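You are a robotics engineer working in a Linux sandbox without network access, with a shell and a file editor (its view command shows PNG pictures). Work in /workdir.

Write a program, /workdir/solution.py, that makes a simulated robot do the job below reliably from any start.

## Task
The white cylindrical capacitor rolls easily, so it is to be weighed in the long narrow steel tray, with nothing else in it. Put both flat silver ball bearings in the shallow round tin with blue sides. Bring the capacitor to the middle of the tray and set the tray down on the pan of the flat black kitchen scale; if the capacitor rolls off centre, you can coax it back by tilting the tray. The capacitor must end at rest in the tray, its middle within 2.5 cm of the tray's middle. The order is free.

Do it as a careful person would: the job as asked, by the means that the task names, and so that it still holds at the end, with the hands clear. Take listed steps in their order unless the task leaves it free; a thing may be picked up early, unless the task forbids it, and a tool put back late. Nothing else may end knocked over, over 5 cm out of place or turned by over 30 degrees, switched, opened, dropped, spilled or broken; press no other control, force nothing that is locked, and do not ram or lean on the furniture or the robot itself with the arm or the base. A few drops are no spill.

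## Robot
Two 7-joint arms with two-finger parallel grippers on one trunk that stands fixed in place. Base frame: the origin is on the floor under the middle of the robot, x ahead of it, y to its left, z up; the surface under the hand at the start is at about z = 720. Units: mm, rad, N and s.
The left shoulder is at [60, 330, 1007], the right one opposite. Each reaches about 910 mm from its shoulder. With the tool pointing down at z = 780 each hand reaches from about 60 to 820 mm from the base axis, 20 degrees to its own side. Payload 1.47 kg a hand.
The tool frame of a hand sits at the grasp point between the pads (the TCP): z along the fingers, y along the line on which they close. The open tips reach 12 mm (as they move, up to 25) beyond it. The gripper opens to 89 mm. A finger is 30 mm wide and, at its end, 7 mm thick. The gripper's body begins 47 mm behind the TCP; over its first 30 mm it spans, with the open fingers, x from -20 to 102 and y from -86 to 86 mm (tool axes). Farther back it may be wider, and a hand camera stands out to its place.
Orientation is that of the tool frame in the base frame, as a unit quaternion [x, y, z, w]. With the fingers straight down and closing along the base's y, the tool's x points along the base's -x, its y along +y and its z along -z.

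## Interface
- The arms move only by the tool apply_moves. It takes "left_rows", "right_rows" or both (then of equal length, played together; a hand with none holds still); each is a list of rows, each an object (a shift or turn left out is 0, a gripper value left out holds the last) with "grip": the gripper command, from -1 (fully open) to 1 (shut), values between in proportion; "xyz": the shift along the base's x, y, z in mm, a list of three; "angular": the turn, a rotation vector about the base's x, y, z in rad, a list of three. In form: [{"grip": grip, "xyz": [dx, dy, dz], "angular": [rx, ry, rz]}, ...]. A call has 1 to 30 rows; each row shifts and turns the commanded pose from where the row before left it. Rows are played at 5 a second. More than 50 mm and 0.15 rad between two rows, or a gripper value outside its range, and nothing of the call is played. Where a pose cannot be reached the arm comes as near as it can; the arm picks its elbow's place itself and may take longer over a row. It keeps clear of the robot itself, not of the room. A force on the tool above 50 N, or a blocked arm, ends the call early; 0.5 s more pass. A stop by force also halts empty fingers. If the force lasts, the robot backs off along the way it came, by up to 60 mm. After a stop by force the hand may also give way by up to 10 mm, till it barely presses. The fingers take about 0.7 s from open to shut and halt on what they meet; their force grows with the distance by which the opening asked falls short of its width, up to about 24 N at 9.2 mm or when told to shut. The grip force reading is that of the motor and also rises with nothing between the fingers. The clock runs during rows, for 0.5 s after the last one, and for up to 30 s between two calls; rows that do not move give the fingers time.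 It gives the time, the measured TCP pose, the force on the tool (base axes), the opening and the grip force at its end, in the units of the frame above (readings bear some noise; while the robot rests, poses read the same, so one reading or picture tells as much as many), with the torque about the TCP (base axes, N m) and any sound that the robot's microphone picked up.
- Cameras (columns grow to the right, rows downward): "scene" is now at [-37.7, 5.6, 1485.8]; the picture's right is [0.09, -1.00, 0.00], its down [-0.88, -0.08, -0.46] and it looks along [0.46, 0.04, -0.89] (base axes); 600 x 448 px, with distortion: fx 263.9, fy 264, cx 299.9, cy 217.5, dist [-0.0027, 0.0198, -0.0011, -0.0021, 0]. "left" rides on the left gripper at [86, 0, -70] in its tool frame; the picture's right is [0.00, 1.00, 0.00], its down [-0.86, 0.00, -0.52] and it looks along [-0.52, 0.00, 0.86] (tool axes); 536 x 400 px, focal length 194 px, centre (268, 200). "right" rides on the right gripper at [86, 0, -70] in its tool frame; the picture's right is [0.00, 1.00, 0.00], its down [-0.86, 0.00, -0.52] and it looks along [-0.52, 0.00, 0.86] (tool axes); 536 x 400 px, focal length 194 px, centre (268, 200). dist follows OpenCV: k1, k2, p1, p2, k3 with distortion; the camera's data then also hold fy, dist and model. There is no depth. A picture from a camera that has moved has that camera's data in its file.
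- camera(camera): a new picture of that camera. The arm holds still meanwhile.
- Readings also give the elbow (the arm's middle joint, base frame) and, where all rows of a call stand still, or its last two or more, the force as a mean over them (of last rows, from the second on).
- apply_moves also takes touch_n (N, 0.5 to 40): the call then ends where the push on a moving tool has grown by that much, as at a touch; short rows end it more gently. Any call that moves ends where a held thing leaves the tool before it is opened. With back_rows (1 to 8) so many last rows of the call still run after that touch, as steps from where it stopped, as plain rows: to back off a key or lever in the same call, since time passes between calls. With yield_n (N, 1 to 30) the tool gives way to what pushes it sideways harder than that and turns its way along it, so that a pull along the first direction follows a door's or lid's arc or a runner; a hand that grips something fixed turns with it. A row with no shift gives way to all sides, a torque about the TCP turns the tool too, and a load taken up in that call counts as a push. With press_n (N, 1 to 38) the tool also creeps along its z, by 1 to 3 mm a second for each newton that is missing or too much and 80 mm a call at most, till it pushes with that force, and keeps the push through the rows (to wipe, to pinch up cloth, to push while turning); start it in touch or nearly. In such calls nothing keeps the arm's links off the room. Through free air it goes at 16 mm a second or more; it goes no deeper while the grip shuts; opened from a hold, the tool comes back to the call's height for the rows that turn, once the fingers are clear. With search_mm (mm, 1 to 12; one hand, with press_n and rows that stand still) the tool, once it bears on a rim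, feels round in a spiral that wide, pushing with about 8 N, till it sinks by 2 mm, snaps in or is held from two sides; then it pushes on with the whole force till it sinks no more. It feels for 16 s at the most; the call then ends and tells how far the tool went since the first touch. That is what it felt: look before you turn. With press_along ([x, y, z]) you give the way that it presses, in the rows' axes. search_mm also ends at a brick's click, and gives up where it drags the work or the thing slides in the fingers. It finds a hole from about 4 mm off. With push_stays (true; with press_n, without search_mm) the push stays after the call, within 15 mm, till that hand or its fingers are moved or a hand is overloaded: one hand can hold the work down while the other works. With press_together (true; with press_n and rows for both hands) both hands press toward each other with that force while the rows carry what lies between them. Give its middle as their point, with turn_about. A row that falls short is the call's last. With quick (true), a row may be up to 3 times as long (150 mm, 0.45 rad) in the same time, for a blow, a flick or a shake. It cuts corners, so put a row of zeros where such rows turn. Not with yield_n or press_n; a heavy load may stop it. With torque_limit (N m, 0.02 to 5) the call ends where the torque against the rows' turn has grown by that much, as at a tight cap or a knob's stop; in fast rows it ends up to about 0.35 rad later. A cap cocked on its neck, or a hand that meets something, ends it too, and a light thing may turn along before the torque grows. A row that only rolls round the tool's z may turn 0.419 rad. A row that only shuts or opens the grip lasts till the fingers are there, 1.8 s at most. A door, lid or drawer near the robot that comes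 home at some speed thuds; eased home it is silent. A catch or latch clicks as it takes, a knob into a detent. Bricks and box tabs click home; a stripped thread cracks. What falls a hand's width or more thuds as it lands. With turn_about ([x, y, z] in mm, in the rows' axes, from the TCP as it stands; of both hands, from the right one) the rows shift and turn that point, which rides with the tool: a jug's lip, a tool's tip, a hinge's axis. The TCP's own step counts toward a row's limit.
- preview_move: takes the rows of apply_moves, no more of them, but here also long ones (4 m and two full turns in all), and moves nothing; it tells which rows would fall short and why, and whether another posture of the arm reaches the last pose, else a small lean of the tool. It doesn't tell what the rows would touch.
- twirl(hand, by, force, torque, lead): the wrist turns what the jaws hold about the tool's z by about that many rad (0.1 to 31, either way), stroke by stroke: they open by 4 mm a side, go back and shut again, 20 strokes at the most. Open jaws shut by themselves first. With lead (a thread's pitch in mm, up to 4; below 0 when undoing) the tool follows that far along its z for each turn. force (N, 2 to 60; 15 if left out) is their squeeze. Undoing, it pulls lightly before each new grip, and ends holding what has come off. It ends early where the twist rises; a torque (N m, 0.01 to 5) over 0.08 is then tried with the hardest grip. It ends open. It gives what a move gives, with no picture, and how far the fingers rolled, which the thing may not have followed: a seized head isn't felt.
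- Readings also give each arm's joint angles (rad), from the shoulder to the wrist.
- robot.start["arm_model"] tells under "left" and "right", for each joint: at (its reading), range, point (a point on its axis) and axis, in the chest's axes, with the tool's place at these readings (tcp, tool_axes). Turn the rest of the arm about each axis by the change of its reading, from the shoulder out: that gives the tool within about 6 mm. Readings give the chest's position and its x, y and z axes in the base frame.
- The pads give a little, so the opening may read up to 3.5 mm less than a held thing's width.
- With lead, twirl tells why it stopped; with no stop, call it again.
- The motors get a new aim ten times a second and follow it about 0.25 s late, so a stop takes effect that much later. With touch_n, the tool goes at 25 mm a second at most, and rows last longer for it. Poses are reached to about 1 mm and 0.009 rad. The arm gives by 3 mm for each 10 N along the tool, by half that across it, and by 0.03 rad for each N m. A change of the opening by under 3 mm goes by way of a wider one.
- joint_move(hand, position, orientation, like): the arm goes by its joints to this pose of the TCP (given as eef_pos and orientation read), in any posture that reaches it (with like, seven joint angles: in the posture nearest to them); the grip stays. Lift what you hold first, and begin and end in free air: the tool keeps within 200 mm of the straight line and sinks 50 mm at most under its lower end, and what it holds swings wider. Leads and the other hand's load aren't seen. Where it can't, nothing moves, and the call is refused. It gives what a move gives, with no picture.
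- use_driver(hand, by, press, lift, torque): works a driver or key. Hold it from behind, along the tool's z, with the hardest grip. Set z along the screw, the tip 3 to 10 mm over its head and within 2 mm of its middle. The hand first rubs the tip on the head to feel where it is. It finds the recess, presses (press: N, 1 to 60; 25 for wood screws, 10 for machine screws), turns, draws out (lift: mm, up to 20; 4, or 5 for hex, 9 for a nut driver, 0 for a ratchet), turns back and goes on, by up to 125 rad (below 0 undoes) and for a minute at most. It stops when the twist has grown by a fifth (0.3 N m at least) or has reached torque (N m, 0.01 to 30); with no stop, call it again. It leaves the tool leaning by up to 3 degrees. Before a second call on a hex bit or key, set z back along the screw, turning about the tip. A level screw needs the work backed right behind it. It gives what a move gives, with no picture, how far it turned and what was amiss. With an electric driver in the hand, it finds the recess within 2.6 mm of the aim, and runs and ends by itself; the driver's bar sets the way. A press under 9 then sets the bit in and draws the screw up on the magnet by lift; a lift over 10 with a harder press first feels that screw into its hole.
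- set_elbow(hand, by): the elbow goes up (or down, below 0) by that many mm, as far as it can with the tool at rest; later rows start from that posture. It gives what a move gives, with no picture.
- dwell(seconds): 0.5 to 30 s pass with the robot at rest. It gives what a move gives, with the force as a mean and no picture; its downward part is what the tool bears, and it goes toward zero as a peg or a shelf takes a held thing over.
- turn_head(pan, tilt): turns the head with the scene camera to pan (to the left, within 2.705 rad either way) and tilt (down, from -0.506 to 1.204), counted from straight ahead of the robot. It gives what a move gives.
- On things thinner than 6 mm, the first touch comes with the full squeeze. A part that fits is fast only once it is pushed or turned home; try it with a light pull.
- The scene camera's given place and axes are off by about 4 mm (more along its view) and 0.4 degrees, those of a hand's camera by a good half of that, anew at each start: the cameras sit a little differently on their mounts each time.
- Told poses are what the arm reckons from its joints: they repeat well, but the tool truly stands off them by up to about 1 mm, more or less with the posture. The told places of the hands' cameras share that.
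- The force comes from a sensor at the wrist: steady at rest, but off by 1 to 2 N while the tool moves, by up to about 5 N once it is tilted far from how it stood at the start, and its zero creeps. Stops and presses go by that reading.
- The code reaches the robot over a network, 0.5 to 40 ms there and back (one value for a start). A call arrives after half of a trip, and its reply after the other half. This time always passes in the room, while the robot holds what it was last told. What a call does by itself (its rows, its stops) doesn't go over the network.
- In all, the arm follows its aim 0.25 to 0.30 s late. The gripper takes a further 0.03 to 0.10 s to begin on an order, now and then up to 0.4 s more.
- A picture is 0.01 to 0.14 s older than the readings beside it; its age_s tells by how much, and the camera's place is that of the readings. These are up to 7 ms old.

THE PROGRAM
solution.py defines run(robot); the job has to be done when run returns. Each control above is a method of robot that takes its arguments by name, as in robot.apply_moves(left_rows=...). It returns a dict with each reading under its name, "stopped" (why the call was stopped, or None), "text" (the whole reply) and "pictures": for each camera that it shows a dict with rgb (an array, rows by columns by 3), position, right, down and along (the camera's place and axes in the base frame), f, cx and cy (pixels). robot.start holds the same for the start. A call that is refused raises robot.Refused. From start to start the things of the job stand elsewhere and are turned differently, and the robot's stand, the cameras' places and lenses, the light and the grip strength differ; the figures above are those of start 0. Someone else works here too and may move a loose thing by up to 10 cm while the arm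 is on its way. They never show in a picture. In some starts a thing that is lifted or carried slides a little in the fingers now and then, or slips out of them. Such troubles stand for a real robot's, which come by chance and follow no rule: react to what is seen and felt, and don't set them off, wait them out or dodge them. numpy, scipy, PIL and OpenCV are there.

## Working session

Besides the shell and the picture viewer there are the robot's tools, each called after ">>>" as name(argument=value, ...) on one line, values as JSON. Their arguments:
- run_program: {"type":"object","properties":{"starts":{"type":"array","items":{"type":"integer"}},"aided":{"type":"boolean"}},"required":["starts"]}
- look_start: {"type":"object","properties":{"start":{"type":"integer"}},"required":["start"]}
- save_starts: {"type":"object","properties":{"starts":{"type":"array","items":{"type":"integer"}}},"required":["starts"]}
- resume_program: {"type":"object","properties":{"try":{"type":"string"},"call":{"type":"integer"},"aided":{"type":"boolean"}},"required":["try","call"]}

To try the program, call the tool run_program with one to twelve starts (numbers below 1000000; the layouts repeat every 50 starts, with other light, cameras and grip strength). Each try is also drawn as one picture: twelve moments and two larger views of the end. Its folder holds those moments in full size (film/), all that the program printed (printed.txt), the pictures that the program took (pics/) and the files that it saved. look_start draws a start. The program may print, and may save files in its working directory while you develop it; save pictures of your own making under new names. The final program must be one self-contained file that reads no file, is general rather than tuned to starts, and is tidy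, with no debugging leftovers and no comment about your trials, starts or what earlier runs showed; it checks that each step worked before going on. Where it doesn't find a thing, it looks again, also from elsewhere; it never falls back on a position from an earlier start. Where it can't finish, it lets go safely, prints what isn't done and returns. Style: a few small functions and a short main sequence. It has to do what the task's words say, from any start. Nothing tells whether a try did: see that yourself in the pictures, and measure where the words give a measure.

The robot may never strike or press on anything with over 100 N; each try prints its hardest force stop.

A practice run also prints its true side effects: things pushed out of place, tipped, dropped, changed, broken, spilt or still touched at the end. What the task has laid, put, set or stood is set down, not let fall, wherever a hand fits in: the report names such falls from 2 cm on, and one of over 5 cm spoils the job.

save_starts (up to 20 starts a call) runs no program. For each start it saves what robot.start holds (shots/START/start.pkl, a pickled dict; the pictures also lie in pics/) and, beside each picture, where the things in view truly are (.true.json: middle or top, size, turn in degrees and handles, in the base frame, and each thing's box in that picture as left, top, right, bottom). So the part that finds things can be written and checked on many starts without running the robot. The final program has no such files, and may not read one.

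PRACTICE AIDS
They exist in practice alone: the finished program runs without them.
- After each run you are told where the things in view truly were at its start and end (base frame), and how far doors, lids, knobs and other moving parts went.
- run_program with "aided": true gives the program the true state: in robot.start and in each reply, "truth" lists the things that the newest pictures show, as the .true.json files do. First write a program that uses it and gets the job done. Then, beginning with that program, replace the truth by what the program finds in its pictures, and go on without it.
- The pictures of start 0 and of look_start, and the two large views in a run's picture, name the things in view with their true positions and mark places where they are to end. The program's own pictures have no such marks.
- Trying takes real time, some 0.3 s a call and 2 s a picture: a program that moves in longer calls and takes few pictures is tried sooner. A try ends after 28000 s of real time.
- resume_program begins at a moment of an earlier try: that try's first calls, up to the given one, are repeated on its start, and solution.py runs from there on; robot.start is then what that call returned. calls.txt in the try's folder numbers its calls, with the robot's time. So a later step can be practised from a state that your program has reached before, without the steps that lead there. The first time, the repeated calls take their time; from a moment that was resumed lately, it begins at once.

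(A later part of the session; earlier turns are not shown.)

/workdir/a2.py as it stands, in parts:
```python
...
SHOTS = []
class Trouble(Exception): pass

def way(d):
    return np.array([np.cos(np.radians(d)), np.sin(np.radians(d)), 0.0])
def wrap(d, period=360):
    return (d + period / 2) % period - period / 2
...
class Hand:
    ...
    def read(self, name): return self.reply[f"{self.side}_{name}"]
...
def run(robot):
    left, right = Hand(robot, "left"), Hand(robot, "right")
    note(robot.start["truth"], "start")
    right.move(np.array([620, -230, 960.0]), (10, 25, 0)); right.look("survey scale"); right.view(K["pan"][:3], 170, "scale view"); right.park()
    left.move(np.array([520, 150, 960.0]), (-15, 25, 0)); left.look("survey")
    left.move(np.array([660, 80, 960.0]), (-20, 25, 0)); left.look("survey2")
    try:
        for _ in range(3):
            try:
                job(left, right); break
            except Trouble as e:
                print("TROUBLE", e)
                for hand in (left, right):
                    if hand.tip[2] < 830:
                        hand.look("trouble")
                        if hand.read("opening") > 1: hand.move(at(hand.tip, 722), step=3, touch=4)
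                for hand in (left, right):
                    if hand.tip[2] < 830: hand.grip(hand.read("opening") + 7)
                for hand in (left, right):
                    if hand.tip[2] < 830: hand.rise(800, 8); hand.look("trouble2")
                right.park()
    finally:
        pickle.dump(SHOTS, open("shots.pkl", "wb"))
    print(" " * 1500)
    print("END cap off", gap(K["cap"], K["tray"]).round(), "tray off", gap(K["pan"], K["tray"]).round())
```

```bash
cd /workdir; cut -c1-190 $(ls -d runs/* | tail -1)/printed.txt | tail -n +2 | grep -v '^ *$'
```

```text
pinch left [49. 44.  5.] [-33.   5.   0.] dz 0.6
widths [(2.0, 17.7, [0.4, -0.2, 0.1])]
tray [(2.0, [0.5, -0.5, 0.0], [0.08, 0.04, 0.12])]
   slid {'b':[[713,51,727,0],[714,-9,727,0]],'cap':[705,172,735,91,12],'tray':[713,71,727,91,0]}
bearing grasp [-27.   9.   0.] dz -2.0 width 34.8 20.8
   held {'b':[[713,51,727,0],[714,-8,756,0]]}
   over tin {'b':[[713,51,727,0],[551,95,758,0]]}
in tin 0.8
   down {'b':[[713,51,727,0],[551,95,730,0]]}
nudge dz 0.1
   pushed {'b':[[713,51,727,0],[547,88,729,0]]}
bearing grasp [-23.   3.   0.] dz -0.9 width 34.8 21.1
   held {'b':[[713,52,757,0],[547,88,729,0]]}
   over tin {'b':[[563,114,761,0],[547,88,729,0]]}
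in tin 10.7
   down {'b':[[564,115,741,2],[547,88,729,0]]}
   released {'b':[[565,114,735,21],[547,88,729,0]]}
nudge dz 0.1
   pushed {'b':[[567,119,729,0],[547,88,729,0]]}
   caged {'cap':[705,172,734,91,15]}
cap grasp left [-89.   0.   0.] 24.0
   cap held {'cap':[713,70,740,91,15]}
   cap placed {'cap':[713,71,734,91,15]}
pinch left [103.  44.   7.] [-89.  15.   0.] dz 0.4
pinch right [-129.  -13.    5.] [1. 5. 0.] dz -0.3
widths [(2.0, 17.7, [0.1, 0.9, 0.2]), (2.0, 18.1, [0.9, -0.6, 0.8])]
tray [(2.0, [-0.8, -0.2, -2.6], [0.01, 0.04, -0.09]), (2.0, [0.6, 0.3, -1.4], [0.07, 0.04, -0.19])]
   tray up {'cap':[712,71,762,91,11],'tray':[712,71,755,91,0]}
tray [(2.0, [-2.0, 0.7, -3.2], [0.2, 0.07, -0.17]), (2.0, [2.4, 0.1, -0.7], [-0.04, 0.14, -0.42])]
   tray over {'cap':[699,-220,762,90,1],'tray':[701,-220,754,90,0]}
tray [(2.0, [-0.8, 0.6, -1.8], [-0.11, 0.08, -0.02]), (2.0, [1.2, 0.6, -0.8], [-0.03, -0.01, -0.26])]
   tray down {'cap':[700,-220,753,90,3],'tray':[702,-220,745,90,0]}
END cap off 2.0 tray off 2.0
```

```bash
cd /workdir; python3 - <<'E'
s=open('a2.py').read()
s=s.replace("class Trouble(Exception): pass\n","class Trouble(Exception): pass\nsay = print\ndef print(*a):\n    with open('log.txt', 'a') as f: say(*a, file=f)\n")
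s=s.replace('    print(" " * 1500)\n    print("END','    say("END').replace('print("TROUBLE", e)','print("TROUBLE", e); say("TROUBLE", str(e)[:60])')
open('a2.py','w').write(s)
E
cp a2.py solution.py
```

```text
(no output)
```

>>> run_program(starts=[1,2,3,4,6,7,8,9,13,16,22,26], aided=true)

```text
start 1: the program ran to its end; ended at 179 s after 145 calls; force stops 0; side effects: none; picture: runs/012_start1/film.png
truly, at the start (base frame, mm): ball bearing middle [770.0, 50.0, 727.0], turned 90.0 degrees; shallow liner tin middle [669.0, 105.0, 731.0], turned -86.0 degrees; ball bearing middle [770.0, -10.0, 727.0], turned 90.0 degrees; new fan capacitor middle [761.0, 171.0, 734.0], turned 90.0 degrees; steel iron tray top [770.0, 70.0, 722.0], turned 90.0 degrees; steel iron tray middle [770.0, 70.0, 727.0], turned 90.0 degrees; kitchen scale pan top [752.0, -220.0, 738.0], turned 90.0 degrees; steel varnish cup middle [585.0, -180.0, 751.0], turned 90.0 degrees; open varnish tin middle [585.0, -290.0, 763.0], turned 90.0 degrees; fan rotor middle [370.0, 219.0, 743.0], turned 90.0 degrees; wiping rag middle [584.0, -27.0, 723.0], its own corners [[645.0, -90.0, 723.0], [634.0, 38.0, 723.0], [526.0, 35.0, 724.0], [537.0, -93.0, 723.0]], 100% lying open; insulation film square middle [557.0, 328.0, 720.0], its own corners [[572.0, 322.0, 720.0], [564.0, 343.0, 720.0], [542.0, 335.0, 720.0], [550.0, 313.0, 720.0]], 100% lying open; fibre slot wedge middle [558.0, 189.0, 721.0], turned 104.0 degrees; kitchen scale middle [770.0, -220.0, 729.0], turned 90.0 degrees; fibre slot wedge middle [577.0, 185.0, 721.0], turned 96.0 degrees; motor shell middle [370.0, -160.0, 734.0], turned 90.0 degrees
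truly, at the end (base frame, mm): ball bearing middle [676.0, 118.0, 729.0], turned -7.0 degrees; shallow liner tin middle [667.0, 102.0, 731.0], turned -82.0 degrees; ball bearing middle [659.0, 85.0, 729.0], turned -180.0 degrees; new fan capacitor middle [767.0, 70.0, 735.0], turned 90.0 degrees; steel iron tray top [767.0, 70.0, 722.0], turned 90.0 degrees; steel iron tray middle [767.0, 70.0, 727.0], turned 90.0 degrees; kitchen scale pan top [752.0, -220.0, 738.0], turned 90.0 degrees; fibre slot wedge middle [615.0, 185.0, 721.0], turned 80.0 degrees; fibre slot wedge middle [596.0, 189.0, 721.0], turned 88.0 degrees; wiping rag middle [584.0, -27.0, 723.0], its own corners [[645.0, -90.0, 723.0], [634.0, 38.0, 723.0], [526.0, 35.0, 724.0], [537.0, -93.0, 723.0]], 100% lying open; fibre slot wedge middle [577.0, 185.0, 721.0], turned 96.0 degrees; paint brush middle [370.0, -400.0, 728.0], turned -180.0 degrees; fibre slot wedge middle [558.0, 189.0, 721.0], turned 104.0 degrees; open varnish tin middle [585.0, -290.0, 763.0], turned 90.0 degrees; kitchen scale tare button middle [856.0, -165.0, 739.0], slid to -0.0 (shut 0.0, open 2.0); insulation film strip middle [902.0, 305.0, 732.0], its own corners [[949.0, 249.0, 720.0], [802.0, 322.0, 720.0], [802.0, 322.0, 744.0], [949.0, 249.0, 744.0]], 15% lying open
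truly, parts that move: kitchen scale tare button slides from 0 (shut) to 2 (open) mm: -0 at the start, -0 to -0 on the way, -0 at the end
TROUBLE tray out of reach
TROUBLE tray out of reach
TROUBLE tray out of reach
END cap off 0.0 tray off 290.0

start 2: the program ran to its end; ended at 183 s after 137 calls; force stops 0; side effects: none; picture: runs/012_start2/film.png
truly, at the start (base frame, mm): ball bearing middle [674.0, 26.0, 727.0], turned 83.0 degrees; shallow liner tin middle [446.0, 88.0, 731.0], turned -27.0 degrees; ball bearing middle [666.0, -33.0, 727.0], turned 83.0 degrees; new fan capacitor middle [680.0, 148.0, 734.0], turned 83.0 degrees; steel iron tray top [676.0, 46.0, 722.0], turned 83.0 degrees; steel iron tray middle [676.0, 46.0, 727.0], turned 83.0 degrees; kitchen scale pan top [702.0, -270.0, 738.0], turned 90.0 degrees; steel varnish cup middle [535.0, -230.0, 751.0], turned 90.0 degrees; open varnish tin middle [535.0, -340.0, 763.0], turned 90.0 degrees; wiping rag middle [534.0, -77.0, 723.0], its own corners [[595.0, -140.0, 723.0], [584.0, -12.0, 723.0], [476.0, -15.0, 724.0], [487.0, -143.0, 723.0]], 100% lying open; motor shell middle [320.0, -210.0, 734.0], turned 90.0 degrees; fan rotor middle [320.0, 169.0, 743.0], turned 90.0 degrees; rewound round stator middle [320.0, -70.0, 738.0], turned 90.0 degrees; fibre slot wedge middle [508.0, 139.0, 721.0], turned 104.0 degrees; fibre slot wedge middle [527.0, 135.0, 721.0], turned 96.0 degrees; fibre slot wedge middle [546.0, 139.0, 721.0], turned 88.0 degrees
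truly, at the end (base frame, mm): ball bearing middle [456.0, 101.0, 729.0], turned -21.0 degrees; shallow liner tin middle [446.0, 87.0, 731.0], turned -27.0 degrees; ball bearing middle [434.0, 72.0, 729.0], turned 163.0 degrees; new fan capacitor middle [702.0, -270.0, 753.0], turned 90.0 degrees; steel iron tray top [702.0, -271.0, 740.0], turned 90.0 degrees; steel iron tray middle [702.0, -271.0, 745.0], turned 90.0 degrees; kitchen scale pan top [702.0, -270.0, 738.0], turned 90.0 degrees; open varnish tin middle [535.0, -340.0, 763.0], turned 90.0 degrees; insulation film square middle [507.0, 350.0, 720.0], its own corners [[523.0, 353.0, 720.0], [504.0, 367.0, 720.0], [491.0, 347.0, 720.0], [509.0, 334.0, 720.0]], 100% lying open; insulation film square middle [507.0, 314.0, 720.0], its own corners [[523.0, 313.0, 720.0], [509.0, 331.0, 720.0], [490.0, 316.0, 720.0], [505.0, 298.0, 720.0]], 100% lying open; insulation film square middle [545.0, 342.0, 720.0], its own corners [[558.0, 332.0, 720.0], [556.0, 355.0, 720.0], [532.0, 353.0, 720.0], [534.0, 330.0, 720.0]], 100% lying open; insulation film square middle [507.0, 278.0, 720.0], its own corners [[522.0, 272.0, 720.0], [514.0, 293.0, 720.0], [492.0, 285.0, 720.0], [500.0, 263.0, 720.0]], 100% lying open; insulation film square middle [545.0, 306.0, 720.0], its own corners [[554.0, 292.0, 720.0], [559.0, 315.0, 720.0], [536.0, 320.0, 720.0], [531.0, 298.0, 720.0]], 100% lying open; steel varnish cup middle [535.0, -230.0, 751.0], turned 90.0 degrees; paint brush middle [320.0, -450.0, 728.0], turned -180.0 degrees; insulation film square middle [545.0, 270.0, 720.0], its own corners [[550.0, 254.0, 720.0], [561.0, 274.0, 720.0], [540.0, 286.0, 720.0], [529.0, 266.0, 720.0]], 100% lying open
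truly, parts that move: kitchen scale tare button slides from 0 (shut) to 2 (open) mm: -0 at the start, -0 to -0 on the way, -0 at the end; vice jaw slides from 0 (shut) to 80 (open) mm: 0 at the start, 0 to 0 on the way, 0 at the end
END cap off 1.0 tray off 1.0

start 3: the program ran to its end; ended at 193 s after 145 calls; force stops 0; side effects: none; picture: runs/012_start3/film.png
truly, at the start (base frame, mm): ball bearing middle [802.0, 69.0, 727.0], turned 93.0 degrees; shallow liner tin middle [630.0, 112.0, 731.0], turned 160.0 degrees; ball bearing middle [805.0, 9.0, 727.0], turned 93.0 degrees; new fan capacitor middle [788.0, 190.0, 734.0], turned 93.0 degrees; steel iron tray top [801.0, 89.0, 722.0], turned 93.0 degrees; steel iron tray middle [801.0, 89.0, 727.0], turned 93.0 degrees; kitchen scale pan top [752.0, -220.0, 738.0], turned 90.0 degrees; motor shell middle [370.0, -160.0, 734.0], turned 90.0 degrees; steel varnish cup middle [585.0, -180.0, 751.0], turned 90.0 degrees; open varnish tin middle [585.0, -290.0, 763.0], turned 90.0 degrees; fan rotor middle [370.0, 219.0, 743.0], turned 90.0 degrees; rewound round stator middle [370.0, -20.0, 738.0], turned 90.0 degrees; paint brush middle [370.0, -400.0, 728.0], turned -180.0 degrees; wiping rag middle [584.0, -27.0, 723.0], its own corners [[645.0, -90.0, 723.0], [634.0, 38.0, 723.0], [526.0, 35.0, 724.0], [537.0, -93.0, 723.0]], 100% lying open; insulation film square middle [557.0, 328.0, 720.0], its own corners [[572.0, 322.0, 720.0], [564.0, 343.0, 720.0], [542.0, 335.0, 720.0], [550.0, 313.0, 720.0]], 100% lying open; insulation film square middle [557.0, 364.0, 720.0], its own corners [[573.0, 363.0, 720.0], [559.0, 381.0, 720.0], [540.0, 366.0, 720.0], [554.0, 348.0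, 720.0]], 100% lying open
truly, at the end (base frame, mm): ball bearing middle [638.0, 125.0, 729.0], turned -12.0 degrees; shallow liner tin middle [627.0, 110.0, 731.0], turned 159.0 degrees; ball bearing middle [616.0, 94.0, 729.0], turned 175.0 degrees; new fan capacitor middle [758.0, 69.0, 735.0], turned 90.0 degrees; steel iron tray top [761.0, 69.0, 722.0], turned 90.0 degrees; steel iron tray middle [761.0, 69.0, 727.0], turned 90.0 degrees; kitchen scale pan top [752.0, -220.0, 738.0], turned 90.0 degrees; fibre slot wedge middle [615.0, 185.0, 721.0], turned 80.0 degrees; fibre slot wedge middle [596.0, 189.0, 721.0], turned 88.0 degrees; wiping rag middle [584.0, -27.0, 723.0], its own corners [[645.0, -90.0, 723.0], [634.0, 38.0, 723.0], [526.0, 35.0, 724.0], [537.0, -93.0, 723.0]], 100% lying open; fibre slot wedge middle [577.0, 185.0, 721.0], turned 96.0 degrees; paint brush middle [370.0, -400.0, 728.0], turned -180.0 degrees; fibre slot wedge middle [558.0, 189.0, 721.0], turned 104.0 degrees; open varnish tin middle [585.0, -290.0, 763.0], turned 90.0 degrees; kitchen scale tare button middle [856.0, -165.0, 739.0], slid to -0.0 (shut 0.0, open 2.0); insulation film strip middle [902.0, 305.0, 732.0], its own corners [[949.0, 249.0, 720.0], [802.0, 322.0, 720.0], [802.0, 322.0, 744.0], [949.0, 249.0, 744.0]], 15% lying open
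truly, parts that move: kitchen scale tare button slides from 0 (shut) to 2 (open) mm: -0 at the start, -0 to -0 on the way, -0 at the end
TROUBLE tray out of reach
TROUBLE tray out of reach
TROUBLE tray out of reach
END cap off 3.0 tray off 289.0

start 4: the program ran to its end; ended at 191 s after 137 calls; force stops 0; side effects: none; picture: runs/012_start4/film.png
truly, at the start (base frame, mm): ball bearing middle [761.0, 51.0, 727.0], turned 52.0 degrees; shallow liner tin middle [561.0, 91.0, 731.0], turned 92.0 degrees; ball bearing middle [723.0, 4.0, 727.0], turned 52.0 degrees; new fan capacitor middle [829.0, 151.0, 734.0], turned 52.0 degrees; steel iron tray top [773.0, 66.0, 722.0], turned 52.0 degrees; steel iron tray middle [773.0, 66.0, 727.0], turned 52.0 degrees; kitchen scale pan top [702.0, -220.0, 738.0], turned 90.0 degrees; open varnish tin middle [535.0, -290.0, 763.0], turned 90.0 degrees; steel varnish cup middle [535.0, -180.0, 751.0], turned 90.0 degrees; motor shell middle [320.0, -160.0, 734.0], turned 90.0 degrees; fan rotor middle [320.0, 219.0, 743.0], turned 90.0 degrees; kitchen scale middle [720.0, -220.0, 729.0], turned 90.0 degrees; wiping rag middle [534.0, -27.0, 723.0], its own corners [[595.0, -90.0, 723.0], [584.0, 38.0, 723.0], [476.0, 35.0, 724.0], [487.0, -93.0, 723.0]], 100% lying open; paint brush middle [320.0, -400.0, 728.0], turned -180.0 degrees; fibre slot wedge middle [508.0, 189.0, 721.0], turned 104.0 degrees; fibre slot wedge middle [527.0, 185.0, 721.0], turned 96.0 degrees
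truly, at the end (base frame, mm): ball bearing middle [550.0, 75.0, 729.0], turned 132.0 degrees; shallow liner tin middle [561.0, 90.0, 731.0], turned 93.0 degrees; ball bearing middle [572.0, 105.0, 729.0], turned -48.0 degrees; new fan capacitor middle [711.0, -220.0, 753.0], turned 90.0 degrees; steel iron tray top [702.0, -220.0, 740.0], turned 90.0 degrees; steel iron tray middle [702.0, -220.0, 745.0], turned 90.0 degrees; kitchen scale pan top [702.0, -220.0, 738.0], turned 90.0 degrees; open varnish tin middle [535.0, -290.0, 763.0], turned 90.0 degrees; insulation film square middle [507.0, 364.0, 720.0], its own corners [[523.0, 363.0, 720.0], [509.0, 381.0, 720.0], [490.0, 366.0, 720.0], [504.0, 348.0, 720.0]], 100% lying open; insulation film square middle [507.0, 400.0, 720.0], its own corners [[523.0, 403.0, 720.0], [504.0, 417.0, 720.0], [491.0, 397.0, 720.0], [509.0, 384.0, 720.0]], 100% lying open; insulation film square middle [507.0, 328.0, 720.0], its own corners [[522.0, 322.0, 720.0], [514.0, 343.0, 720.0], [492.0, 335.0, 720.0], [500.0, 313.0, 720.0]], 100% lying open; insulation film square middle [545.0, 392.0, 720.0], its own corners [[558.0, 382.0, 720.0], [556.0, 405.0, 720.0], [532.0, 403.0, 720.0], [534.0, 380.0, 720.0]], 100% lying open; insulation film square middle [545.0, 356.0, 720.0], its own corners [[554.0, 342.0, 720.0], [559.0, 365.0, 720.0], [536.0, 370.0, 720.0], [531.0, 348.0, 720.0]], 100% lying open; insulation film square middle [545.0, 320.0, 720.0], its own corners [[550.0, 304.0, 720.0], [561.0, 324.0, 720.0], [540.0, 336.0, 720.0], [529.0, 316.0, 720.0]], 100% lying open; paint brush middle [320.0, -400.0, 728.0], turned -180.0 degrees; steel varnish cup middle [535.0, -180.0, 751.0], turned 90.0 degrees
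truly, parts that move: kitchen scale tare button slides from 0 (shut) to 2 (open) mm: -0 at the start, -0 to -0 on the way, -0 at the end; vice jaw slides from 0 (shut) to 80 (open) mm: 0 at the start, 0 to 0 on the way, 0 at the end
END cap off 9.0 tray off 0.0

start 6: the program ran to its end; ended at 168 s after 124 calls; force stops 0; side effects: none; picture: runs/012_start6/film.png
truly, at the start (base frame, mm): ball bearing middle [770.0, 100.0, 727.0], turned 90.0 degrees; shallow liner tin middle [550.0, 157.0, 731.0], turned 164.0 degrees; ball bearing middle [770.0, 40.0, 727.0], turned 90.0 degrees; new fan capacitor middle [761.0, 221.0, 734.0], turned 90.0 degrees; steel iron tray top [770.0, 120.0, 722.0], turned 90.0 degrees; steel iron tray middle [770.0, 120.0, 727.0], turned 90.0 degrees; kitchen scale pan top [752.0, -170.0, 738.0], turned 90.0 degrees; fan rotor middle [370.0, 269.0, 743.0], turned 90.0 degrees; fibre slot wedge middle [558.0, 239.0, 721.0], turned 104.0 degrees; fibre slot wedge middle [577.0, 235.0, 721.0], turned 96.0 degrees; fibre slot wedge middle [596.0, 239.0, 721.0], turned 88.0 degrees; fibre slot wedge middle [615.0, 235.0, 721.0], turned 80.0 degrees; insulation film square middle [557.0, 378.0, 720.0], its own corners [[572.0, 372.0, 720.0], [564.0, 393.0, 720.0], [542.0, 384.0, 720.0], [550.0, 363.0, 720.0]], 100% lying open; insulation film square middle [595.0, 370.0, 720.0], its own corners [[600.0, 354.0, 720.0], [611.0, 374.0, 720.0], [590.0, 386.0, 720.0], [579.0, 366.0, 720.0]], 100% lying open; insulation film square middle [557.0, 414.0, 720.0], its own corners [[574.0, 412.0, 720.0], [559.0, 430.0, 720.0], [540.0, 416.0, 720.0], [555.0, 398.0, 720.0]], 100% lying open; insulation film square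 middle [595.0, 406.0, 720.0], its own corners [[604.0, 392.0, 720.0], [609.0, 415.0, 720.0], [586.0, 420.0, 720.0], [581.0, 398.0, 720.0]], 100% lying open
truly, at the end (base frame, mm): ball bearing middle [558.0, 171.0, 729.0], turned -14.0 degrees; shallow liner tin middle [550.0, 156.0, 731.0], turned 164.0 degrees; ball bearing middle [541.0, 140.0, 729.0], turned 173.0 degrees; new fan capacitor middle [754.0, -171.0, 753.0], turned 90.0 degrees; steel iron tray top [752.0, -171.0, 740.0], turned 90.0 degrees; steel iron tray middle [752.0, -171.0, 745.0], turned 90.0 degrees; kitchen scale pan top [752.0, -170.0, 738.0], turned 90.0 degrees; paint brush middle [370.0, -350.0, 728.0], turned -180.0 degrees; insulation film square middle [557.0, 378.0, 720.0], its own corners [[572.0, 372.0, 720.0], [564.0, 393.0, 720.0], [542.0, 384.0, 720.0], [550.0, 363.0, 720.0]], 100% lying open; fan rotor middle [370.0, 269.0, 743.0], turned 90.0 degrees; insulation film square middle [557.0, 414.0, 720.0], its own corners [[574.0, 412.0, 720.0], [559.0, 430.0, 720.0], [540.0, 416.0, 720.0], [555.0, 398.0, 720.0]], 100% lying open; insulation film square middle [557.0, 450.0, 720.0], its own corners [[573.0, 453.0, 720.0], [554.0, 466.0, 720.0], [541.0, 447.0, 720.0], [560.0, 434.0, 720.0]], 100% lying open; insulation film square middle [595.0, 370.0, 720.0], its own corners [[600.0, 354.0, 720.0], [611.0, 374.0, 720.0], [590.0, 386.0, 720.0], [579.0, 366.0, 720.0]], 100% lying open; open varnish tin middle [585.0, -240.0, 763.0], turned 90.0 degrees; insulation film square middle [595.0, 406.0, 720.0], its own corners [[604.0, 392.0, 720.0], [609.0, 415.0, 720.0], [586.0, 420.0, 720.0], [581.0, 398.0, 720.0]], 100% lying open; insulation film square middle [595.0, 442.0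, 720.0], its own corners [[608.0, 431.0, 720.0], [606.0, 454.0, 720.0], [582.0, 453.0, 720.0], [584.0, 430.0, 720.0]], 100% lying open
truly, parts that move: kitchen scale tare button slides from 0 (shut) to 2 (open) mm: -0 at the start, -0 to -0 on the way, -0 at the end; vice jaw slides from 0 (shut) to 80 (open) mm: 0 at the start, 0 to 0 on the way, 0 at the end
END cap off 2.0 tray off 1.0

start 7: the program ran to its end; ended at 167 s after 125 calls; force stops 0; side effects: none; picture: runs/012_start7/film.png
truly, at the start (base frame, mm): ball bearing middle [677.0, 1.0, 727.0], turned 98.0 degrees; shallow liner tin middle [547.0, 38.0, 731.0], turned 175.0 degrees; ball bearing middle [686.0, -58.0, 727.0], turned 98.0 degrees; new fan capacitor middle [651.0, 120.0, 734.0], turned 98.0 degrees; steel iron tray top [674.0, 21.0, 722.0], turned 98.0 degrees; steel iron tray middle [674.0, 21.0, 727.0], turned 98.0 degrees; kitchen scale pan top [702.0, -270.0, 738.0], turned 90.0 degrees; fan rotor middle [320.0, 169.0, 743.0], turned 90.0 degrees; fibre slot wedge middle [508.0, 139.0, 721.0], turned 104.0 degrees; steel varnish cup middle [535.0, -230.0, 751.0], turned 90.0 degrees; fibre slot wedge middle [527.0, 135.0, 721.0], turned 96.0 degrees; motor shell middle [320.0, -210.0, 734.0], turned 90.0 degrees; open varnish tin middle [535.0, -340.0, 763.0], turned 90.0 degrees; rewound round stator middle [320.0, -70.0, 738.0], turned 90.0 degrees; insulation film square middle [507.0, 278.0, 720.0], its own corners [[522.0, 272.0, 720.0], [514.0, 293.0, 720.0], [492.0, 285.0, 720.0], [500.0, 263.0, 720.0]], 100% lying open; insulation film square middle [545.0, 270.0, 720.0], its own corners [[550.0, 254.0, 720.0], [561.0, 274.0, 720.0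], [540.0, 286.0, 720.0], [529.0, 266.0, 720.0]], 100% lying open
truly, at the end (base frame, mm): ball bearing middle [556.0, 50.0, 729.0], turned -6.0 degrees; shallow liner tin middle [545.0, 36.0, 731.0], turned 174.0 degrees; ball bearing middle [533.0, 22.0, 729.0], turned 175.0 degrees; new fan capacitor middle [709.0, -268.0, 753.0], turned 90.0 degrees; steel iron tray top [703.0, -268.0, 740.0], turned 90.0 degrees; steel iron tray middle [703.0, -268.0, 745.0], turned 90.0 degrees; kitchen scale pan top [702.0, -270.0, 738.0], turned 90.0 degrees; open varnish tin middle [535.0, -340.0, 763.0], turned 90.0 degrees; insulation film square middle [507.0, 350.0, 720.0], its own corners [[523.0, 353.0, 720.0], [504.0, 367.0, 720.0], [491.0, 347.0, 720.0], [509.0, 334.0, 720.0]], 100% lying open; insulation film square middle [507.0, 314.0, 720.0], its own corners [[523.0, 313.0, 720.0], [509.0, 331.0, 720.0], [490.0, 316.0, 720.0], [505.0, 298.0, 720.0]], 100% lying open; insulation film square middle [545.0, 342.0, 720.0], its own corners [[558.0, 332.0, 720.0], [556.0, 355.0, 720.0], [532.0, 353.0, 720.0], [534.0, 330.0, 720.0]], 100% lying open; insulation film square middle [507.0, 278.0, 720.0], its own corners [[522.0, 272.0, 720.0], [514.0, 293.0, 720.0], [492.0, 285.0, 720.0], [500.0, 263.0, 720.0]], 100% lying open; insulation film square middle [545.0, 306.0, 720.0], its own corners [[554.0, 292.0, 720.0], [559.0, 315.0, 720.0], [536.0, 320.0, 720.0], [531.0, 298.0, 720.0]], 100% lying open; steel varnish cup middle [535.0, -230.0, 751.0], turned 90.0 degrees; paint brush middle [320.0, -450.0, 728.0], turned -180.0 degrees; insulation film square middle [545.0, 270.0, 720.0], its own corners [[550.0, 254.0, 720.0], [561.0, 274.0, 720.0], [540.0, 286.0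, 720.0], [529.0, 266.0, 720.0]], 100% lying open
truly, parts that move: kitchen scale tare button slides from 0 (shut) to 2 (open) mm: -0 at the start, -0 to -0 on the way, -0 at the end; vice jaw slides from 0 (shut) to 80 (open) mm: 0 at the start, 0 to 0 on the way, 0 at the end
END cap off 6.0 tray off 2.0

start 8: the program ran to its end; ended at 194 s after 145 calls; force stops 0; side effects: none; picture: runs/012_start8/film.png
truly, at the start (base frame, mm): ball bearing middle [771.0, 24.0, 727.0], turned 112.0 degrees; shallow liner tin middle [489.0, 100.0, 731.0], turned -42.0 degrees; ball bearing middle [793.0, -32.0, 727.0], turned 112.0 degrees; new fan capacitor middle [717.0, 133.0, 734.0], turned 112.0 degrees; steel iron tray top [763.0, 42.0, 722.0], turned 112.0 degrees; steel iron tray middle [763.0, 42.0, 727.0], turned 112.0 degrees; kitchen scale pan top [752.0, -220.0, 738.0], turned 90.0 degrees; fibre slot wedge middle [558.0, 189.0, 721.0], turned 104.0 degrees; fibre slot wedge middle [577.0, 185.0, 721.0], turned 96.0 degrees; fibre slot wedge middle [596.0, 189.0, 721.0], turned 88.0 degrees; fibre slot wedge middle [615.0, 185.0, 721.0], turned 80.0 degrees; insulation film square middle [595.0, 320.0, 720.0], its own corners [[600.0, 304.0, 720.0], [611.0, 324.0, 720.0], [590.0, 336.0, 720.0], [579.0, 316.0, 720.0]], 100% lying open; insulation film square middle [557.0, 328.0, 720.0], its own corners [[572.0, 322.0, 720.0], [564.0, 343.0, 720.0], [542.0, 335.0, 720.0], [550.0, 313.0, 720.0]], 100% lying open; insulation film square middle [595.0, 356.0, 720.0], its own corners [[604.0, 342.0, 720.0], [609.0, 365.0, 720.0], [586.0, 370.0, 720.0], [581.0, 348.0, 720.0]], 100% lying open; insulation film square middle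 [557.0, 364.0, 720.0], its own corners [[573.0, 363.0, 720.0], [559.0, 381.0, 720.0], [540.0, 366.0, 720.0], [554.0, 348.0, 720.0]], 100% lying open; motor shell middle [370.0, -160.0, 734.0], turned 90.0 degrees
truly, at the end (base frame, mm): ball bearing middle [498.0, 113.0, 729.0], turned 9.0 degrees; shallow liner tin middle [487.0, 98.0, 731.0], turned -40.0 degrees; ball bearing middle [475.0, 83.0, 729.0], turned -164.0 degrees; new fan capacitor middle [761.0, 70.0, 735.0], turned 90.0 degrees; steel iron tray top [761.0, 70.0, 722.0], turned 90.0 degrees; steel iron tray middle [761.0, 70.0, 727.0], turned 90.0 degrees; kitchen scale pan top [752.0, -220.0, 738.0], turned 90.0 degrees; fibre slot wedge middle [615.0, 185.0, 721.0], turned 80.0 degrees; fibre slot wedge middle [596.0, 189.0, 721.0], turned 88.0 degrees; wiping rag middle [584.0, -27.0, 723.0], its own corners [[645.0, -90.0, 723.0], [634.0, 38.0, 723.0], [526.0, 35.0, 724.0], [537.0, -93.0, 723.0]], 100% lying open; fibre slot wedge middle [577.0, 185.0, 721.0], turned 96.0 degrees; paint brush middle [370.0, -400.0, 728.0], turned -180.0 degrees; fibre slot wedge middle [558.0, 189.0, 721.0], turned 104.0 degrees; open varnish tin middle [585.0, -290.0, 763.0], turned 90.0 degrees; kitchen scale tare button middle [856.0, -165.0, 739.0], slid to -0.0 (shut 0.0, open 2.0); insulation film strip middle [902.0, 305.0, 732.0], its own corners [[949.0, 249.0, 720.0], [802.0, 322.0, 720.0], [802.0, 322.0, 744.0], [949.0, 249.0, 744.0]], 15% lying open
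truly, parts that move: kitchen scale tare button slides from 0 (shut) to 2 (open) mm: -0 at the start, -0 to -0 on the way, -0 at the end
TROUBLE tray out of reach
TROUBLE tray out of reach
TROUBLE tray out of reach
END cap off 0.0 tray off 290.0

start 9: the program ran to its end; ended at 189 s after 137 calls; force stops 0; side effects: none; picture: runs/012_start9/film.png
truly, at the start (base frame, mm): ball bearing middle [768.0, 59.0, 727.0], turned 137.0 degrees; shallow liner tin middle [502.0, 111.0, 731.0], turned 44.0 degrees; ball bearing middle [811.0, 17.0, 727.0], turned 137.0 degrees; new fan capacitor middle [674.0, 135.0, 734.0], turned 137.0 degrees; steel iron tray top [753.0, 72.0, 722.0], turned 137.0 degrees; steel iron tray middle [753.0, 72.0, 727.0], turned 137.0 degrees; kitchen scale pan top [702.0, -220.0, 738.0], turned 90.0 degrees; steel varnish cup middle [535.0, -180.0, 751.0], turned 90.0 degrees; open varnish tin middle [535.0, -290.0, 763.0], turned 90.0 degrees; wiping rag middle [534.0, -27.0, 723.0], its own corners [[595.0, -90.0, 723.0], [584.0, 38.0, 723.0], [476.0, 35.0, 724.0], [487.0, -93.0, 723.0]], 100% lying open; kitchen scale middle [720.0, -220.0, 729.0], turned 90.0 degrees; motor shell middle [320.0, -160.0, 734.0], turned 90.0 degrees; fan rotor middle [320.0, 219.0, 743.0], turned 90.0 degrees; rewound round stator middle [320.0, -20.0, 738.0], turned 90.0 degrees; fibre slot wedge middle [508.0, 189.0, 721.0], turned 104.0 degrees; fibre slot wedge middle [527.0, 185.0, 721.0], turned 96.0 degrees
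truly, at the end (base frame, mm): ball bearing middle [510.0, 122.0, 729.0], turned 46.0 degrees; shallow liner tin middle [500.0, 106.0, 731.0], turned 41.0 degrees; ball bearing middle [490.0, 91.0, 729.0], turned -151.0 degrees; new fan capacitor middle [697.0, -220.0, 753.0], turned 90.0 degrees; steel iron tray top [703.0, -220.0, 740.0], turned 90.0 degrees; steel iron tray middle [703.0, -220.0, 745.0], turned 90.0 degrees; kitchen scale pan top [702.0, -220.0, 738.0], turned 90.0 degrees; open varnish tin middle [535.0, -290.0, 763.0], turned 90.0 degrees; insulation film square middle [507.0, 364.0, 720.0], its own corners [[523.0, 363.0, 720.0], [509.0, 381.0, 720.0], [490.0, 366.0, 720.0], [504.0, 348.0, 720.0]], 100% lying open; insulation film square middle [507.0, 400.0, 720.0], its own corners [[523.0, 403.0, 720.0], [504.0, 417.0, 720.0], [491.0, 397.0, 720.0], [509.0, 384.0, 720.0]], 100% lying open; insulation film square middle [507.0, 328.0, 720.0], its own corners [[522.0, 322.0, 720.0], [514.0, 343.0, 720.0], [492.0, 335.0, 720.0], [500.0, 313.0, 720.0]], 100% lying open; insulation film square middle [545.0, 392.0, 720.0], its own corners [[558.0, 382.0, 720.0], [556.0, 405.0, 720.0], [532.0, 403.0, 720.0], [534.0, 380.0, 720.0]], 100% lying open; insulation film square middle [545.0, 356.0, 720.0], its own corners [[554.0, 342.0, 720.0], [559.0, 365.0, 720.0], [536.0, 370.0, 720.0], [531.0, 348.0, 720.0]], 100% lying open; insulation film square middle [545.0, 320.0, 720.0], its own corners [[550.0, 304.0, 720.0], [561.0, 324.0, 720.0], [540.0, 336.0, 720.0], [529.0, 316.0, 720.0]], 100% lying open; paint brush middle [320.0, -400.0, 728.0], turned -180.0 degrees; steel varnish cup middle [535.0, -180.0, 751.0], turned 90.0 degrees
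truly, parts that move: kitchen scale tare button slides from 0 (shut) to 2 (open) mm: -0 at the start, -0 to -0 on the way, -0 at the end; vice jaw slides from 0 (shut) to 80 (open) mm: 0 at the start, 0 to 0 on the way, 0 at the end
END cap off 6.0 tray off 1.0

start 13: the program ran to its end; ended at 190 s after 137 calls; force stops 0; side effects: none; picture: runs/012_start13/film.png
truly, at the start (base frame, mm): ball bearing middle [799.0, 66.0, 727.0], turned 141.0 degrees; shallow liner tin middle [566.0, 97.0, 731.0], turned 105.0 degrees; ball bearing middle [845.0, 28.0, 727.0], turned 141.0 degrees; new fan capacitor middle [699.0, 135.0, 734.0], turned 141.0 degrees; steel iron tray top [783.0, 78.0, 722.0], turned 141.0 degrees; steel iron tray middle [783.0, 78.0, 727.0], turned 141.0 degrees; kitchen scale pan top [702.0, -220.0, 738.0], turned 90.0 degrees; fibre slot wedge middle [565.0, 185.0, 721.0], turned 80.0 degrees; fibre slot wedge middle [546.0, 189.0, 721.0], turned 88.0 degrees; fibre slot wedge middle [527.0, 185.0, 721.0], turned 96.0 degrees; insulation film square middle [545.0, 320.0, 720.0], its own corners [[550.0, 304.0, 720.0], [561.0, 324.0, 720.0], [540.0, 336.0, 720.0], [529.0, 316.0, 720.0]], 100% lying open; fibre slot wedge middle [508.0, 189.0, 721.0], turned 104.0 degrees; insulation film square middle [545.0, 356.0, 720.0], its own corners [[554.0, 342.0, 720.0], [559.0, 365.0, 720.0], [536.0, 370.0, 720.0], [531.0, 348.0, 720.0]], 100% lying open; insulation film square middle [507.0, 328.0, 720.0], its own corners [[522.0, 322.0, 720.0], [514.0, 343.0, 720.0], [492.0, 335.0, 720.0], [500.0, 313.0, 720.0]], 100% lying open; insulation film square middle [507.0, 364.0, 720.0], its own corners [[523.0, 363.0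, 720.0], [509.0, 381.0, 720.0], [490.0, 366.0, 720.0], [504.0, 348.0, 720.0]], 100% lying open; insulation film square middle [545.0, 392.0, 720.0], its own corners [[558.0, 382.0, 720.0], [556.0, 405.0, 720.0], [532.0, 403.0, 720.0], [534.0, 380.0, 720.0]], 100% lying open
truly, at the end (base frame, mm): ball bearing middle [578.0, 110.0, 729.0], turned -11.0 degrees; shallow liner tin middle [566.0, 95.0, 731.0], turned 105.0 degrees; ball bearing middle [555.0, 80.0, 729.0], turned 175.0 degrees; new fan capacitor middle [704.0, -219.0, 753.0], turned 90.0 degrees; steel iron tray top [703.0, -220.0, 740.0], turned 90.0 degrees; steel iron tray middle [703.0, -220.0, 745.0], turned 90.0 degrees; kitchen scale pan top [702.0, -220.0, 738.0], turned 90.0 degrees; open varnish tin middle [535.0, -290.0, 763.0], turned 90.0 degrees; insulation film square middle [507.0, 364.0, 720.0], its own corners [[523.0, 363.0, 720.0], [509.0, 381.0, 720.0], [490.0, 366.0, 720.0], [504.0, 348.0, 720.0]], 100% lying open; insulation film square middle [507.0, 400.0, 720.0], its own corners [[523.0, 403.0, 720.0], [504.0, 417.0, 720.0], [491.0, 397.0, 720.0], [509.0, 384.0, 720.0]], 100% lying open; insulation film square middle [507.0, 328.0, 720.0], its own corners [[522.0, 322.0, 720.0], [514.0, 343.0, 720.0], [492.0, 335.0, 720.0], [500.0, 313.0, 720.0]], 100% lying open; insulation film square middle [545.0, 392.0, 720.0], its own corners [[558.0, 382.0, 720.0], [556.0, 405.0, 720.0], [532.0, 403.0, 720.0], [534.0, 380.0, 720.0]], 100% lying open; insulation film square middle [545.0, 356.0, 720.0], its own corners [[554.0, 342.0, 720.0], [559.0, 365.0, 720.0], [536.0, 370.0, 720.0], [531.0, 348.0, 720.0]], 100% lying open; insulation film square middle [545.0, 320.0, 720.0],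 its own corners [[550.0, 304.0, 720.0], [561.0, 324.0, 720.0], [540.0, 336.0, 720.0], [529.0, 316.0, 720.0]], 100% lying open; paint brush middle [320.0, -400.0, 728.0], turned -180.0 degrees; steel varnish cup middle [535.0, -180.0, 751.0], turned 90.0 degrees
truly, parts that move: kitchen scale tare button slides from 0 (shut) to 2 (open) mm: -0 at the start, -0 to -0 on the way, -0 at the end; vice jaw slides from 0 (shut) to 80 (open) mm: 0 at the start, 0 to 0 on the way, 0 at the end
END cap off 1.0 tray off 1.0

start 16: the program ran to its end; ended at 190 s after 145 calls; force stops 0; side effects: none; picture: runs/012_start16/film.png
truly, at the start (base frame, mm): ball bearing middle [786.0, 68.0, 727.0], turned 51.0 degrees; shallow liner tin middle [606.0, 106.0, 731.0], turned -120.0 degrees; ball bearing middle [748.0, 21.0, 727.0], turned 51.0 degrees; new fan capacitor middle [856.0, 167.0, 734.0], turned 51.0 degrees; steel iron tray top [799.0, 83.0, 722.0], turned 51.0 degrees; steel iron tray middle [799.0, 83.0, 727.0], turned 51.0 degrees; kitchen scale pan top [752.0, -220.0, 738.0], turned 90.0 degrees; open varnish tin middle [585.0, -290.0, 763.0], turned 90.0 degrees; steel varnish cup middle [585.0, -180.0, 751.0], turned 90.0 degrees; fan rotor middle [370.0, 219.0, 743.0], turned 90.0 degrees; insulation film square middle [557.0, 328.0, 720.0], its own corners [[572.0, 322.0, 720.0], [564.0, 343.0, 720.0], [542.0, 335.0, 720.0], [550.0, 313.0, 720.0]], 100% lying open; fibre slot wedge middle [558.0, 189.0, 721.0], turned 104.0 degrees; insulation film square middle [557.0, 364.0, 720.0], its own corners [[573.0, 363.0, 720.0], [559.0, 381.0, 720.0], [540.0, 366.0, 720.0], [554.0, 348.0, 720.0]], 100% lying open; fibre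 slot wedge middle [577.0, 185.0, 721.0], turned 96.0 degrees; insulation film square middle [595.0, 320.0, 720.0], its own corners [[600.0, 304.0, 720.0], [611.0, 324.0, 720.0], [590.0, 336.0, 720.0], [579.0, 316.0, 720.0]], 100% lying open; fibre slot wedge middle [596.0, 189.0, 721.0], turned 88.0 degrees
truly, at the end (base frame, mm): ball bearing middle [596.0, 89.0, 729.0], turned 130.0 degrees; shallow liner tin middle [606.0, 105.0, 731.0], turned -119.0 degrees; ball bearing middle [616.0, 121.0, 729.0], turned -44.0 degrees; new fan capacitor middle [760.0, 67.0, 735.0], turned 90.0 degrees; steel iron tray top [762.0, 69.0, 722.0], turned 90.0 degrees; steel iron tray middle [762.0, 69.0, 727.0], turned 90.0 degrees; kitchen scale pan top [752.0, -220.0, 738.0], turned 90.0 degrees; fibre slot wedge middle [615.0, 185.0, 721.0], turned 80.0 degrees; fibre slot wedge middle [596.0, 189.0, 721.0], turned 88.0 degrees; wiping rag middle [584.0, -27.0, 723.0], its own corners [[645.0, -90.0, 723.0], [634.0, 38.0, 723.0], [526.0, 35.0, 724.0], [537.0, -93.0, 723.0]], 100% lying open; fibre slot wedge middle [577.0, 185.0, 721.0], turned 96.0 degrees; paint brush middle [370.0, -400.0, 728.0], turned -180.0 degrees; fibre slot wedge middle [558.0, 189.0, 721.0], turned 104.0 degrees; open varnish tin middle [585.0, -290.0, 763.0], turned 90.0 degrees; kitchen scale tare button middle [856.0, -165.0, 739.0], slid to -0.0 (shut 0.0, open 2.0); insulation film strip middle [902.0, 305.0, 732.0], its own corners [[949.0, 249.0, 720.0], [802.0, 322.0, 720.0], [802.0, 322.0, 744.0], [949.0, 249.0, 744.0]], 15% lying open
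truly, parts that move: kitchen scale tare button slides from 0 (shut) to 2 (open) mm: -0 at the start, -0 to -0 on the way, -0 at the end
TROUBLE tray out of reach
TROUBLE tray out of reach
TROUBLE tray out of reach
END cap off 3.0 tray off 289.0

start 22: the program ran to its end; ended at 198 s after 150 calls; force stops 0; side effects: none; picture: runs/012_start22/film.png
truly, at the start (base frame, mm): ball bearing middle [770.0, -29.0, 727.0], turned 91.0 degrees; shallow liner tin middle [655.0, 28.0, 731.0], turned 166.0 degrees; ball bearing middle [772.0, -89.0, 727.0], turned 91.0 degrees; new fan capacitor middle [759.0, 92.0, 734.0], turned 91.0 degrees; steel iron tray top [770.0, -9.0, 722.0], turned 91.0 degrees; steel iron tray middle [770.0, -9.0, 727.0], turned 91.0 degrees; kitchen scale pan top [702.0, -270.0, 738.0], turned 90.0 degrees; steel varnish cup middle [535.0, -230.0, 751.0], turned 90.0 degrees; open varnish tin middle [535.0, -340.0, 763.0], turned 90.0 degrees; motor shell middle [320.0, -210.0, 734.0], turned 90.0 degrees; fan rotor middle [320.0, 169.0, 743.0], turned 90.0 degrees; fibre slot wedge middle [508.0, 139.0, 721.0], turned 104.0 degrees; fibre slot wedge middle [527.0, 135.0, 721.0], turned 96.0 degrees; rewound round stator middle [320.0, -70.0, 738.0], turned 90.0 degrees; wiping rag middle [534.0, -77.0, 723.0], its own corners [[595.0, -140.0, 723.0], [584.0, -12.0, 723.0], [476.0, -15.0, 724.0], [487.0, -143.0, 723.0]], 100% lying open; fibre slot wedge middle [546.0, 139.0, 721.0], turned 88.0 degrees
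truly, at the end (base frame, mm): ball bearing middle [665.0, 42.0, 729.0], turned -9.0 degrees; shallow liner tin middle [654.0, 27.0, 731.0], turned 167.0 degrees; ball bearing middle [643.0, 12.0, 729.0], turned 177.0 degrees; new fan capacitor middle [699.0, -270.0, 753.0], turned 90.0 degrees; steel iron tray top [702.0, -271.0, 740.0], turned 90.0 degrees; steel iron tray middle [702.0, -271.0, 745.0], turned 90.0 degrees; kitchen scale pan top [702.0, -270.0, 738.0], turned 90.0 degrees; open varnish tin middle [535.0, -340.0, 763.0], turned 90.0 degrees; insulation film square middle [507.0, 350.0, 720.0], its own corners [[523.0, 353.0, 720.0], [504.0, 367.0, 720.0], [491.0, 347.0, 720.0], [509.0, 334.0, 720.0]], 100% lying open; insulation film square middle [507.0, 314.0, 720.0], its own corners [[523.0, 313.0, 720.0], [509.0, 331.0, 720.0], [490.0, 316.0, 720.0], [505.0, 298.0, 720.0]], 100% lying open; insulation film square middle [545.0, 342.0, 720.0], its own corners [[558.0, 332.0, 720.0], [556.0, 355.0, 720.0], [532.0, 353.0, 720.0], [534.0, 330.0, 720.0]], 100% lying open; insulation film square middle [507.0, 278.0, 720.0], its own corners [[522.0, 272.0, 720.0], [514.0, 293.0, 720.0], [492.0, 285.0, 720.0], [500.0, 263.0, 720.0]], 100% lying open; insulation film square middle [545.0, 306.0, 720.0], its own corners [[554.0, 292.0, 720.0], [559.0, 315.0, 720.0], [536.0, 320.0, 720.0], [531.0, 298.0, 720.0]], 100% lying open; steel varnish cup middle [535.0, -230.0, 751.0], turned 90.0 degrees; paint brush middle [320.0, -450.0, 728.0], turned -180.0 degrees; insulation film square middle [545.0, 270.0, 720.0], its own corners [[550.0, 254.0, 720.0], [561.0, 274.0, 720.0], [540.0, 286.0, 720.0], [529.0, 266.0, 720.0]], 100% lying open
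truly, parts that move: kitchen scale tare button slides from 0 (shut) to 2 (open) mm: -0 at the start, -0 to -0 on the way, -0 at the end
END cap off 3.0 tray off 1.0

start 26: the program ran to its end; ended at 227 s after 164 calls; force stops 0; side effects: none; picture: runs/012_start26/film.png
truly, at the start (base frame, mm): ball bearing middle [791.0, 26.0, 727.0], turned 86.0 degrees; shallow liner tin middle [535.0, 60.0, 731.0], turned 90.0 degrees; ball bearing middle [786.0, -33.0, 727.0], turned 86.0 degrees; new fan capacitor middle [791.0, 148.0, 734.0], turned 86.0 degrees; steel iron tray top [792.0, 46.0, 722.0], turned 86.0 degrees; steel iron tray middle [792.0, 46.0, 727.0], turned 86.0 degrees; kitchen scale pan top [702.0, -270.0, 738.0], turned 90.0 degrees; steel varnish cup middle [535.0, -230.0, 751.0], turned 90.0 degrees; insulation film square middle [545.0, 270.0, 720.0], its own corners [[550.0, 254.0, 720.0], [561.0, 274.0, 720.0], [540.0, 286.0, 720.0], [529.0, 266.0, 720.0]], 100% lying open; fibre slot wedge middle [565.0, 135.0, 721.0], turned 80.0 degrees; fibre slot wedge middle [546.0, 139.0, 721.0], turned 88.0 degrees; insulation film square middle [545.0, 306.0, 720.0], its own corners [[554.0, 292.0, 720.0], [559.0, 315.0, 720.0], [536.0, 320.0, 720.0], [531.0, 298.0, 720.0]], 100% lying open; fibre slot wedge middle [527.0, 135.0, 721.0], turned 96.0 degrees; insulation film square middle [507.0, 278.0, 720.0], its own corners [[522.0, 272.0, 720.0], [514.0, 293.0, 720.0], [492.0, 285.0, 720.0], [500.0, 263.0, 720.0]], 100% lying open; wiping rag middle [534.0, -77.0, 723.0], its own corners [[595.0, -140.0, 723.0], [584.0, -12.0, 723.0], [476.0, -15.0, 724.0], [487.0, -143.0, 723.0]], 100% lying open; fibre slot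 wedge middle [508.0, 139.0, 721.0], turned 104.0 degrees
truly, at the end (base frame, mm): ball bearing middle [545.0, 70.0, 729.0], turned -25.0 degrees; shallow liner tin middle [532.0, 56.0, 731.0], turned 90.0 degrees; ball bearing middle [520.0, 42.0, 729.0], turned 163.0 degrees; new fan capacitor middle [705.0, -271.0, 753.0], turned 90.0 degrees; steel iron tray top [701.0, -270.0, 740.0], turned 90.0 degrees; steel iron tray middle [701.0, -270.0, 745.0], turned 90.0 degrees; kitchen scale pan top [702.0, -270.0, 738.0], turned 90.0 degrees; open varnish tin middle [535.0, -340.0, 763.0], turned 90.0 degrees; insulation film square middle [507.0, 350.0, 720.0], its own corners [[523.0, 353.0, 720.0], [504.0, 367.0, 720.0], [491.0, 347.0, 720.0], [509.0, 334.0, 720.0]], 100% lying open; insulation film square middle [507.0, 314.0, 720.0], its own corners [[523.0, 313.0, 720.0], [509.0, 331.0, 720.0], [490.0, 316.0, 720.0], [505.0, 298.0, 720.0]], 100% lying open; insulation film square middle [545.0, 342.0, 720.0], its own corners [[558.0, 332.0, 720.0], [556.0, 355.0, 720.0], [532.0, 353.0, 720.0], [534.0, 330.0, 720.0]], 100% lying open; insulation film square middle [507.0, 278.0, 720.0], its own corners [[522.0, 272.0, 720.0], [514.0, 293.0, 720.0], [492.0, 285.0, 720.0], [500.0, 263.0, 720.0]], 100% lying open; insulation film square middle [545.0, 306.0, 720.0], its own corners [[554.0, 292.0, 720.0], [559.0, 315.0, 720.0], [536.0, 320.0, 720.0], [531.0, 298.0, 720.0]], 100% lying open; steel varnish cup middle [535.0, -230.0, 751.0], turned 90.0 degrees; paint brush middle [320.0, -450.0, 728.0], turned -180.0 degrees; insulation film square middle [545.0, 270.0, 720.0], its own corners [[550.0, 254.0, 720.0], [561.0, 274.0, 720.0], [540.0, 286.0, 720.0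], [529.0, 266.0, 720.0]], 100% lying open
truly, parts that move: kitchen scale tare button slides from 0 (shut) to 2 (open) mm: -0 at the start, -0 to -0 on the way, -0 at the end; vice jaw slides from 0 (shut) to 80 (open) mm: 0 at the start, 0 to 0 on the way, 0 at the end
TROUBLE stopped in row 11 (left hand): the held thing left the tool;
END cap off 4.0 tray off 1.0
```

```bash
cd /workdir; grep -A7 -B5 TROUBLE runs/012_start26/log.txt | cut -c1-170; echo; grep -H -E "^   (over (bearing|tin|cap|tray)|tin view|tray view|survey|before nudge|on scale|final)" runs/012_*/log.txt | grep -v "over tin {'b'" | cut -c9-150 | head -30; grep -h short runs/012_*/log.txt | head; grep -h "^widths" runs/012_*/log.txt | cut -c1-22 | tr '\n' ' '
```

```text
   cap held {'cap':[710,20,740,90,45]}
   cap placed {'cap':[711,18,734,90,45]}
pinch left [98. 44. 11.] [-90.  30.   0.] dz -1.1
pinch right [-129.  -12.    4.] [0. 0. 0.] dz -0.7
widths [(2.0, 25.1, [0.1, -0.1, 0.3]), (2.0, 24.3, [0.0, 1.0, 0.1])]
TROUBLE stopped in row 11 (left hand): the held thing left the tool; the commanded pose is now the measured one
   trouble {'cap':[710,17,746,90,42],'tray':[710,17,738,90,5]}
   trouble2 {'cap':[710,17,735,90,42],'tray':[710,18,727,90,0]}
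pinch left [98. 44. 11.] [-90.  30.   0.] dz -2.0
pinch right [-129.  -12.    4.] [0. 0. 0.] dz -0.8
widths [(2.0, 24.3, [-0.4, 0.5, 0.3]), (2.0, 25.1, [0.3, -0.3, 0.3])]
tray [(2.0, [-0.6, 1.3, -2.3], [-0.08, 0.04, 0.0]), (2.0, [0.8, -1.2, -1.8], [0.01, 0.09, -0.05])]
   tray up {'cap':[711,17,762,90,37],'tray':[710,18,755,90,0]}

_start13/log.txt:   tray view {'cap':[703,172,735,90,11]}
_start16/log.txt:   tray view {'tray':[762,69,727,90,0]}
_start26/log.txt:   tray view {'cap':[694,121,735,90,44],'tray':[711,19,727,90,0]}
short left [ 1.1 -0.3  2.8] [726.  69. 721.] [-90.   5.   0.]
widths [(1.9, 24.5, [2 widths [(1.9, 24.9, [1 widths [(1.9, 24.9, [0 widths [(2.0, 24.4, [1 widths [(2.0, 24.3, [1 widths [(2.8, 25.2, [0 widths [(2.0, 24.8, [1 widths [(2.0, 24.8, [0 widths [(2.1, 24.9, [0 widths [(2.1, 24.7, [- widths [(2.0, 17.3, [1 widths [(2.0, 17.7, [0 widths [(2.0, 17.5, [1 widths [(2.8, 25.3, [0 widths [(2.0, 25.1, [0 widths [(2.0, 24.3, [- widths [(1.9, 24.8, [1 widths [(1.9, 24.2, [- widths [(1.9, 24.6, [- widths [(2.0, 25.5, [0 widths [(2.0, 24.3, [- widths [(2.4, 24.1, [0 widths [(1.9, 17.6, [0 widths [(2.0, 18.0, [0 widths [(2.0, 18.4, [- widths [(2.0, 18.2, [- widths [(2.0, 24.5, [- widths [(2.0, 24.5, [0 
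```

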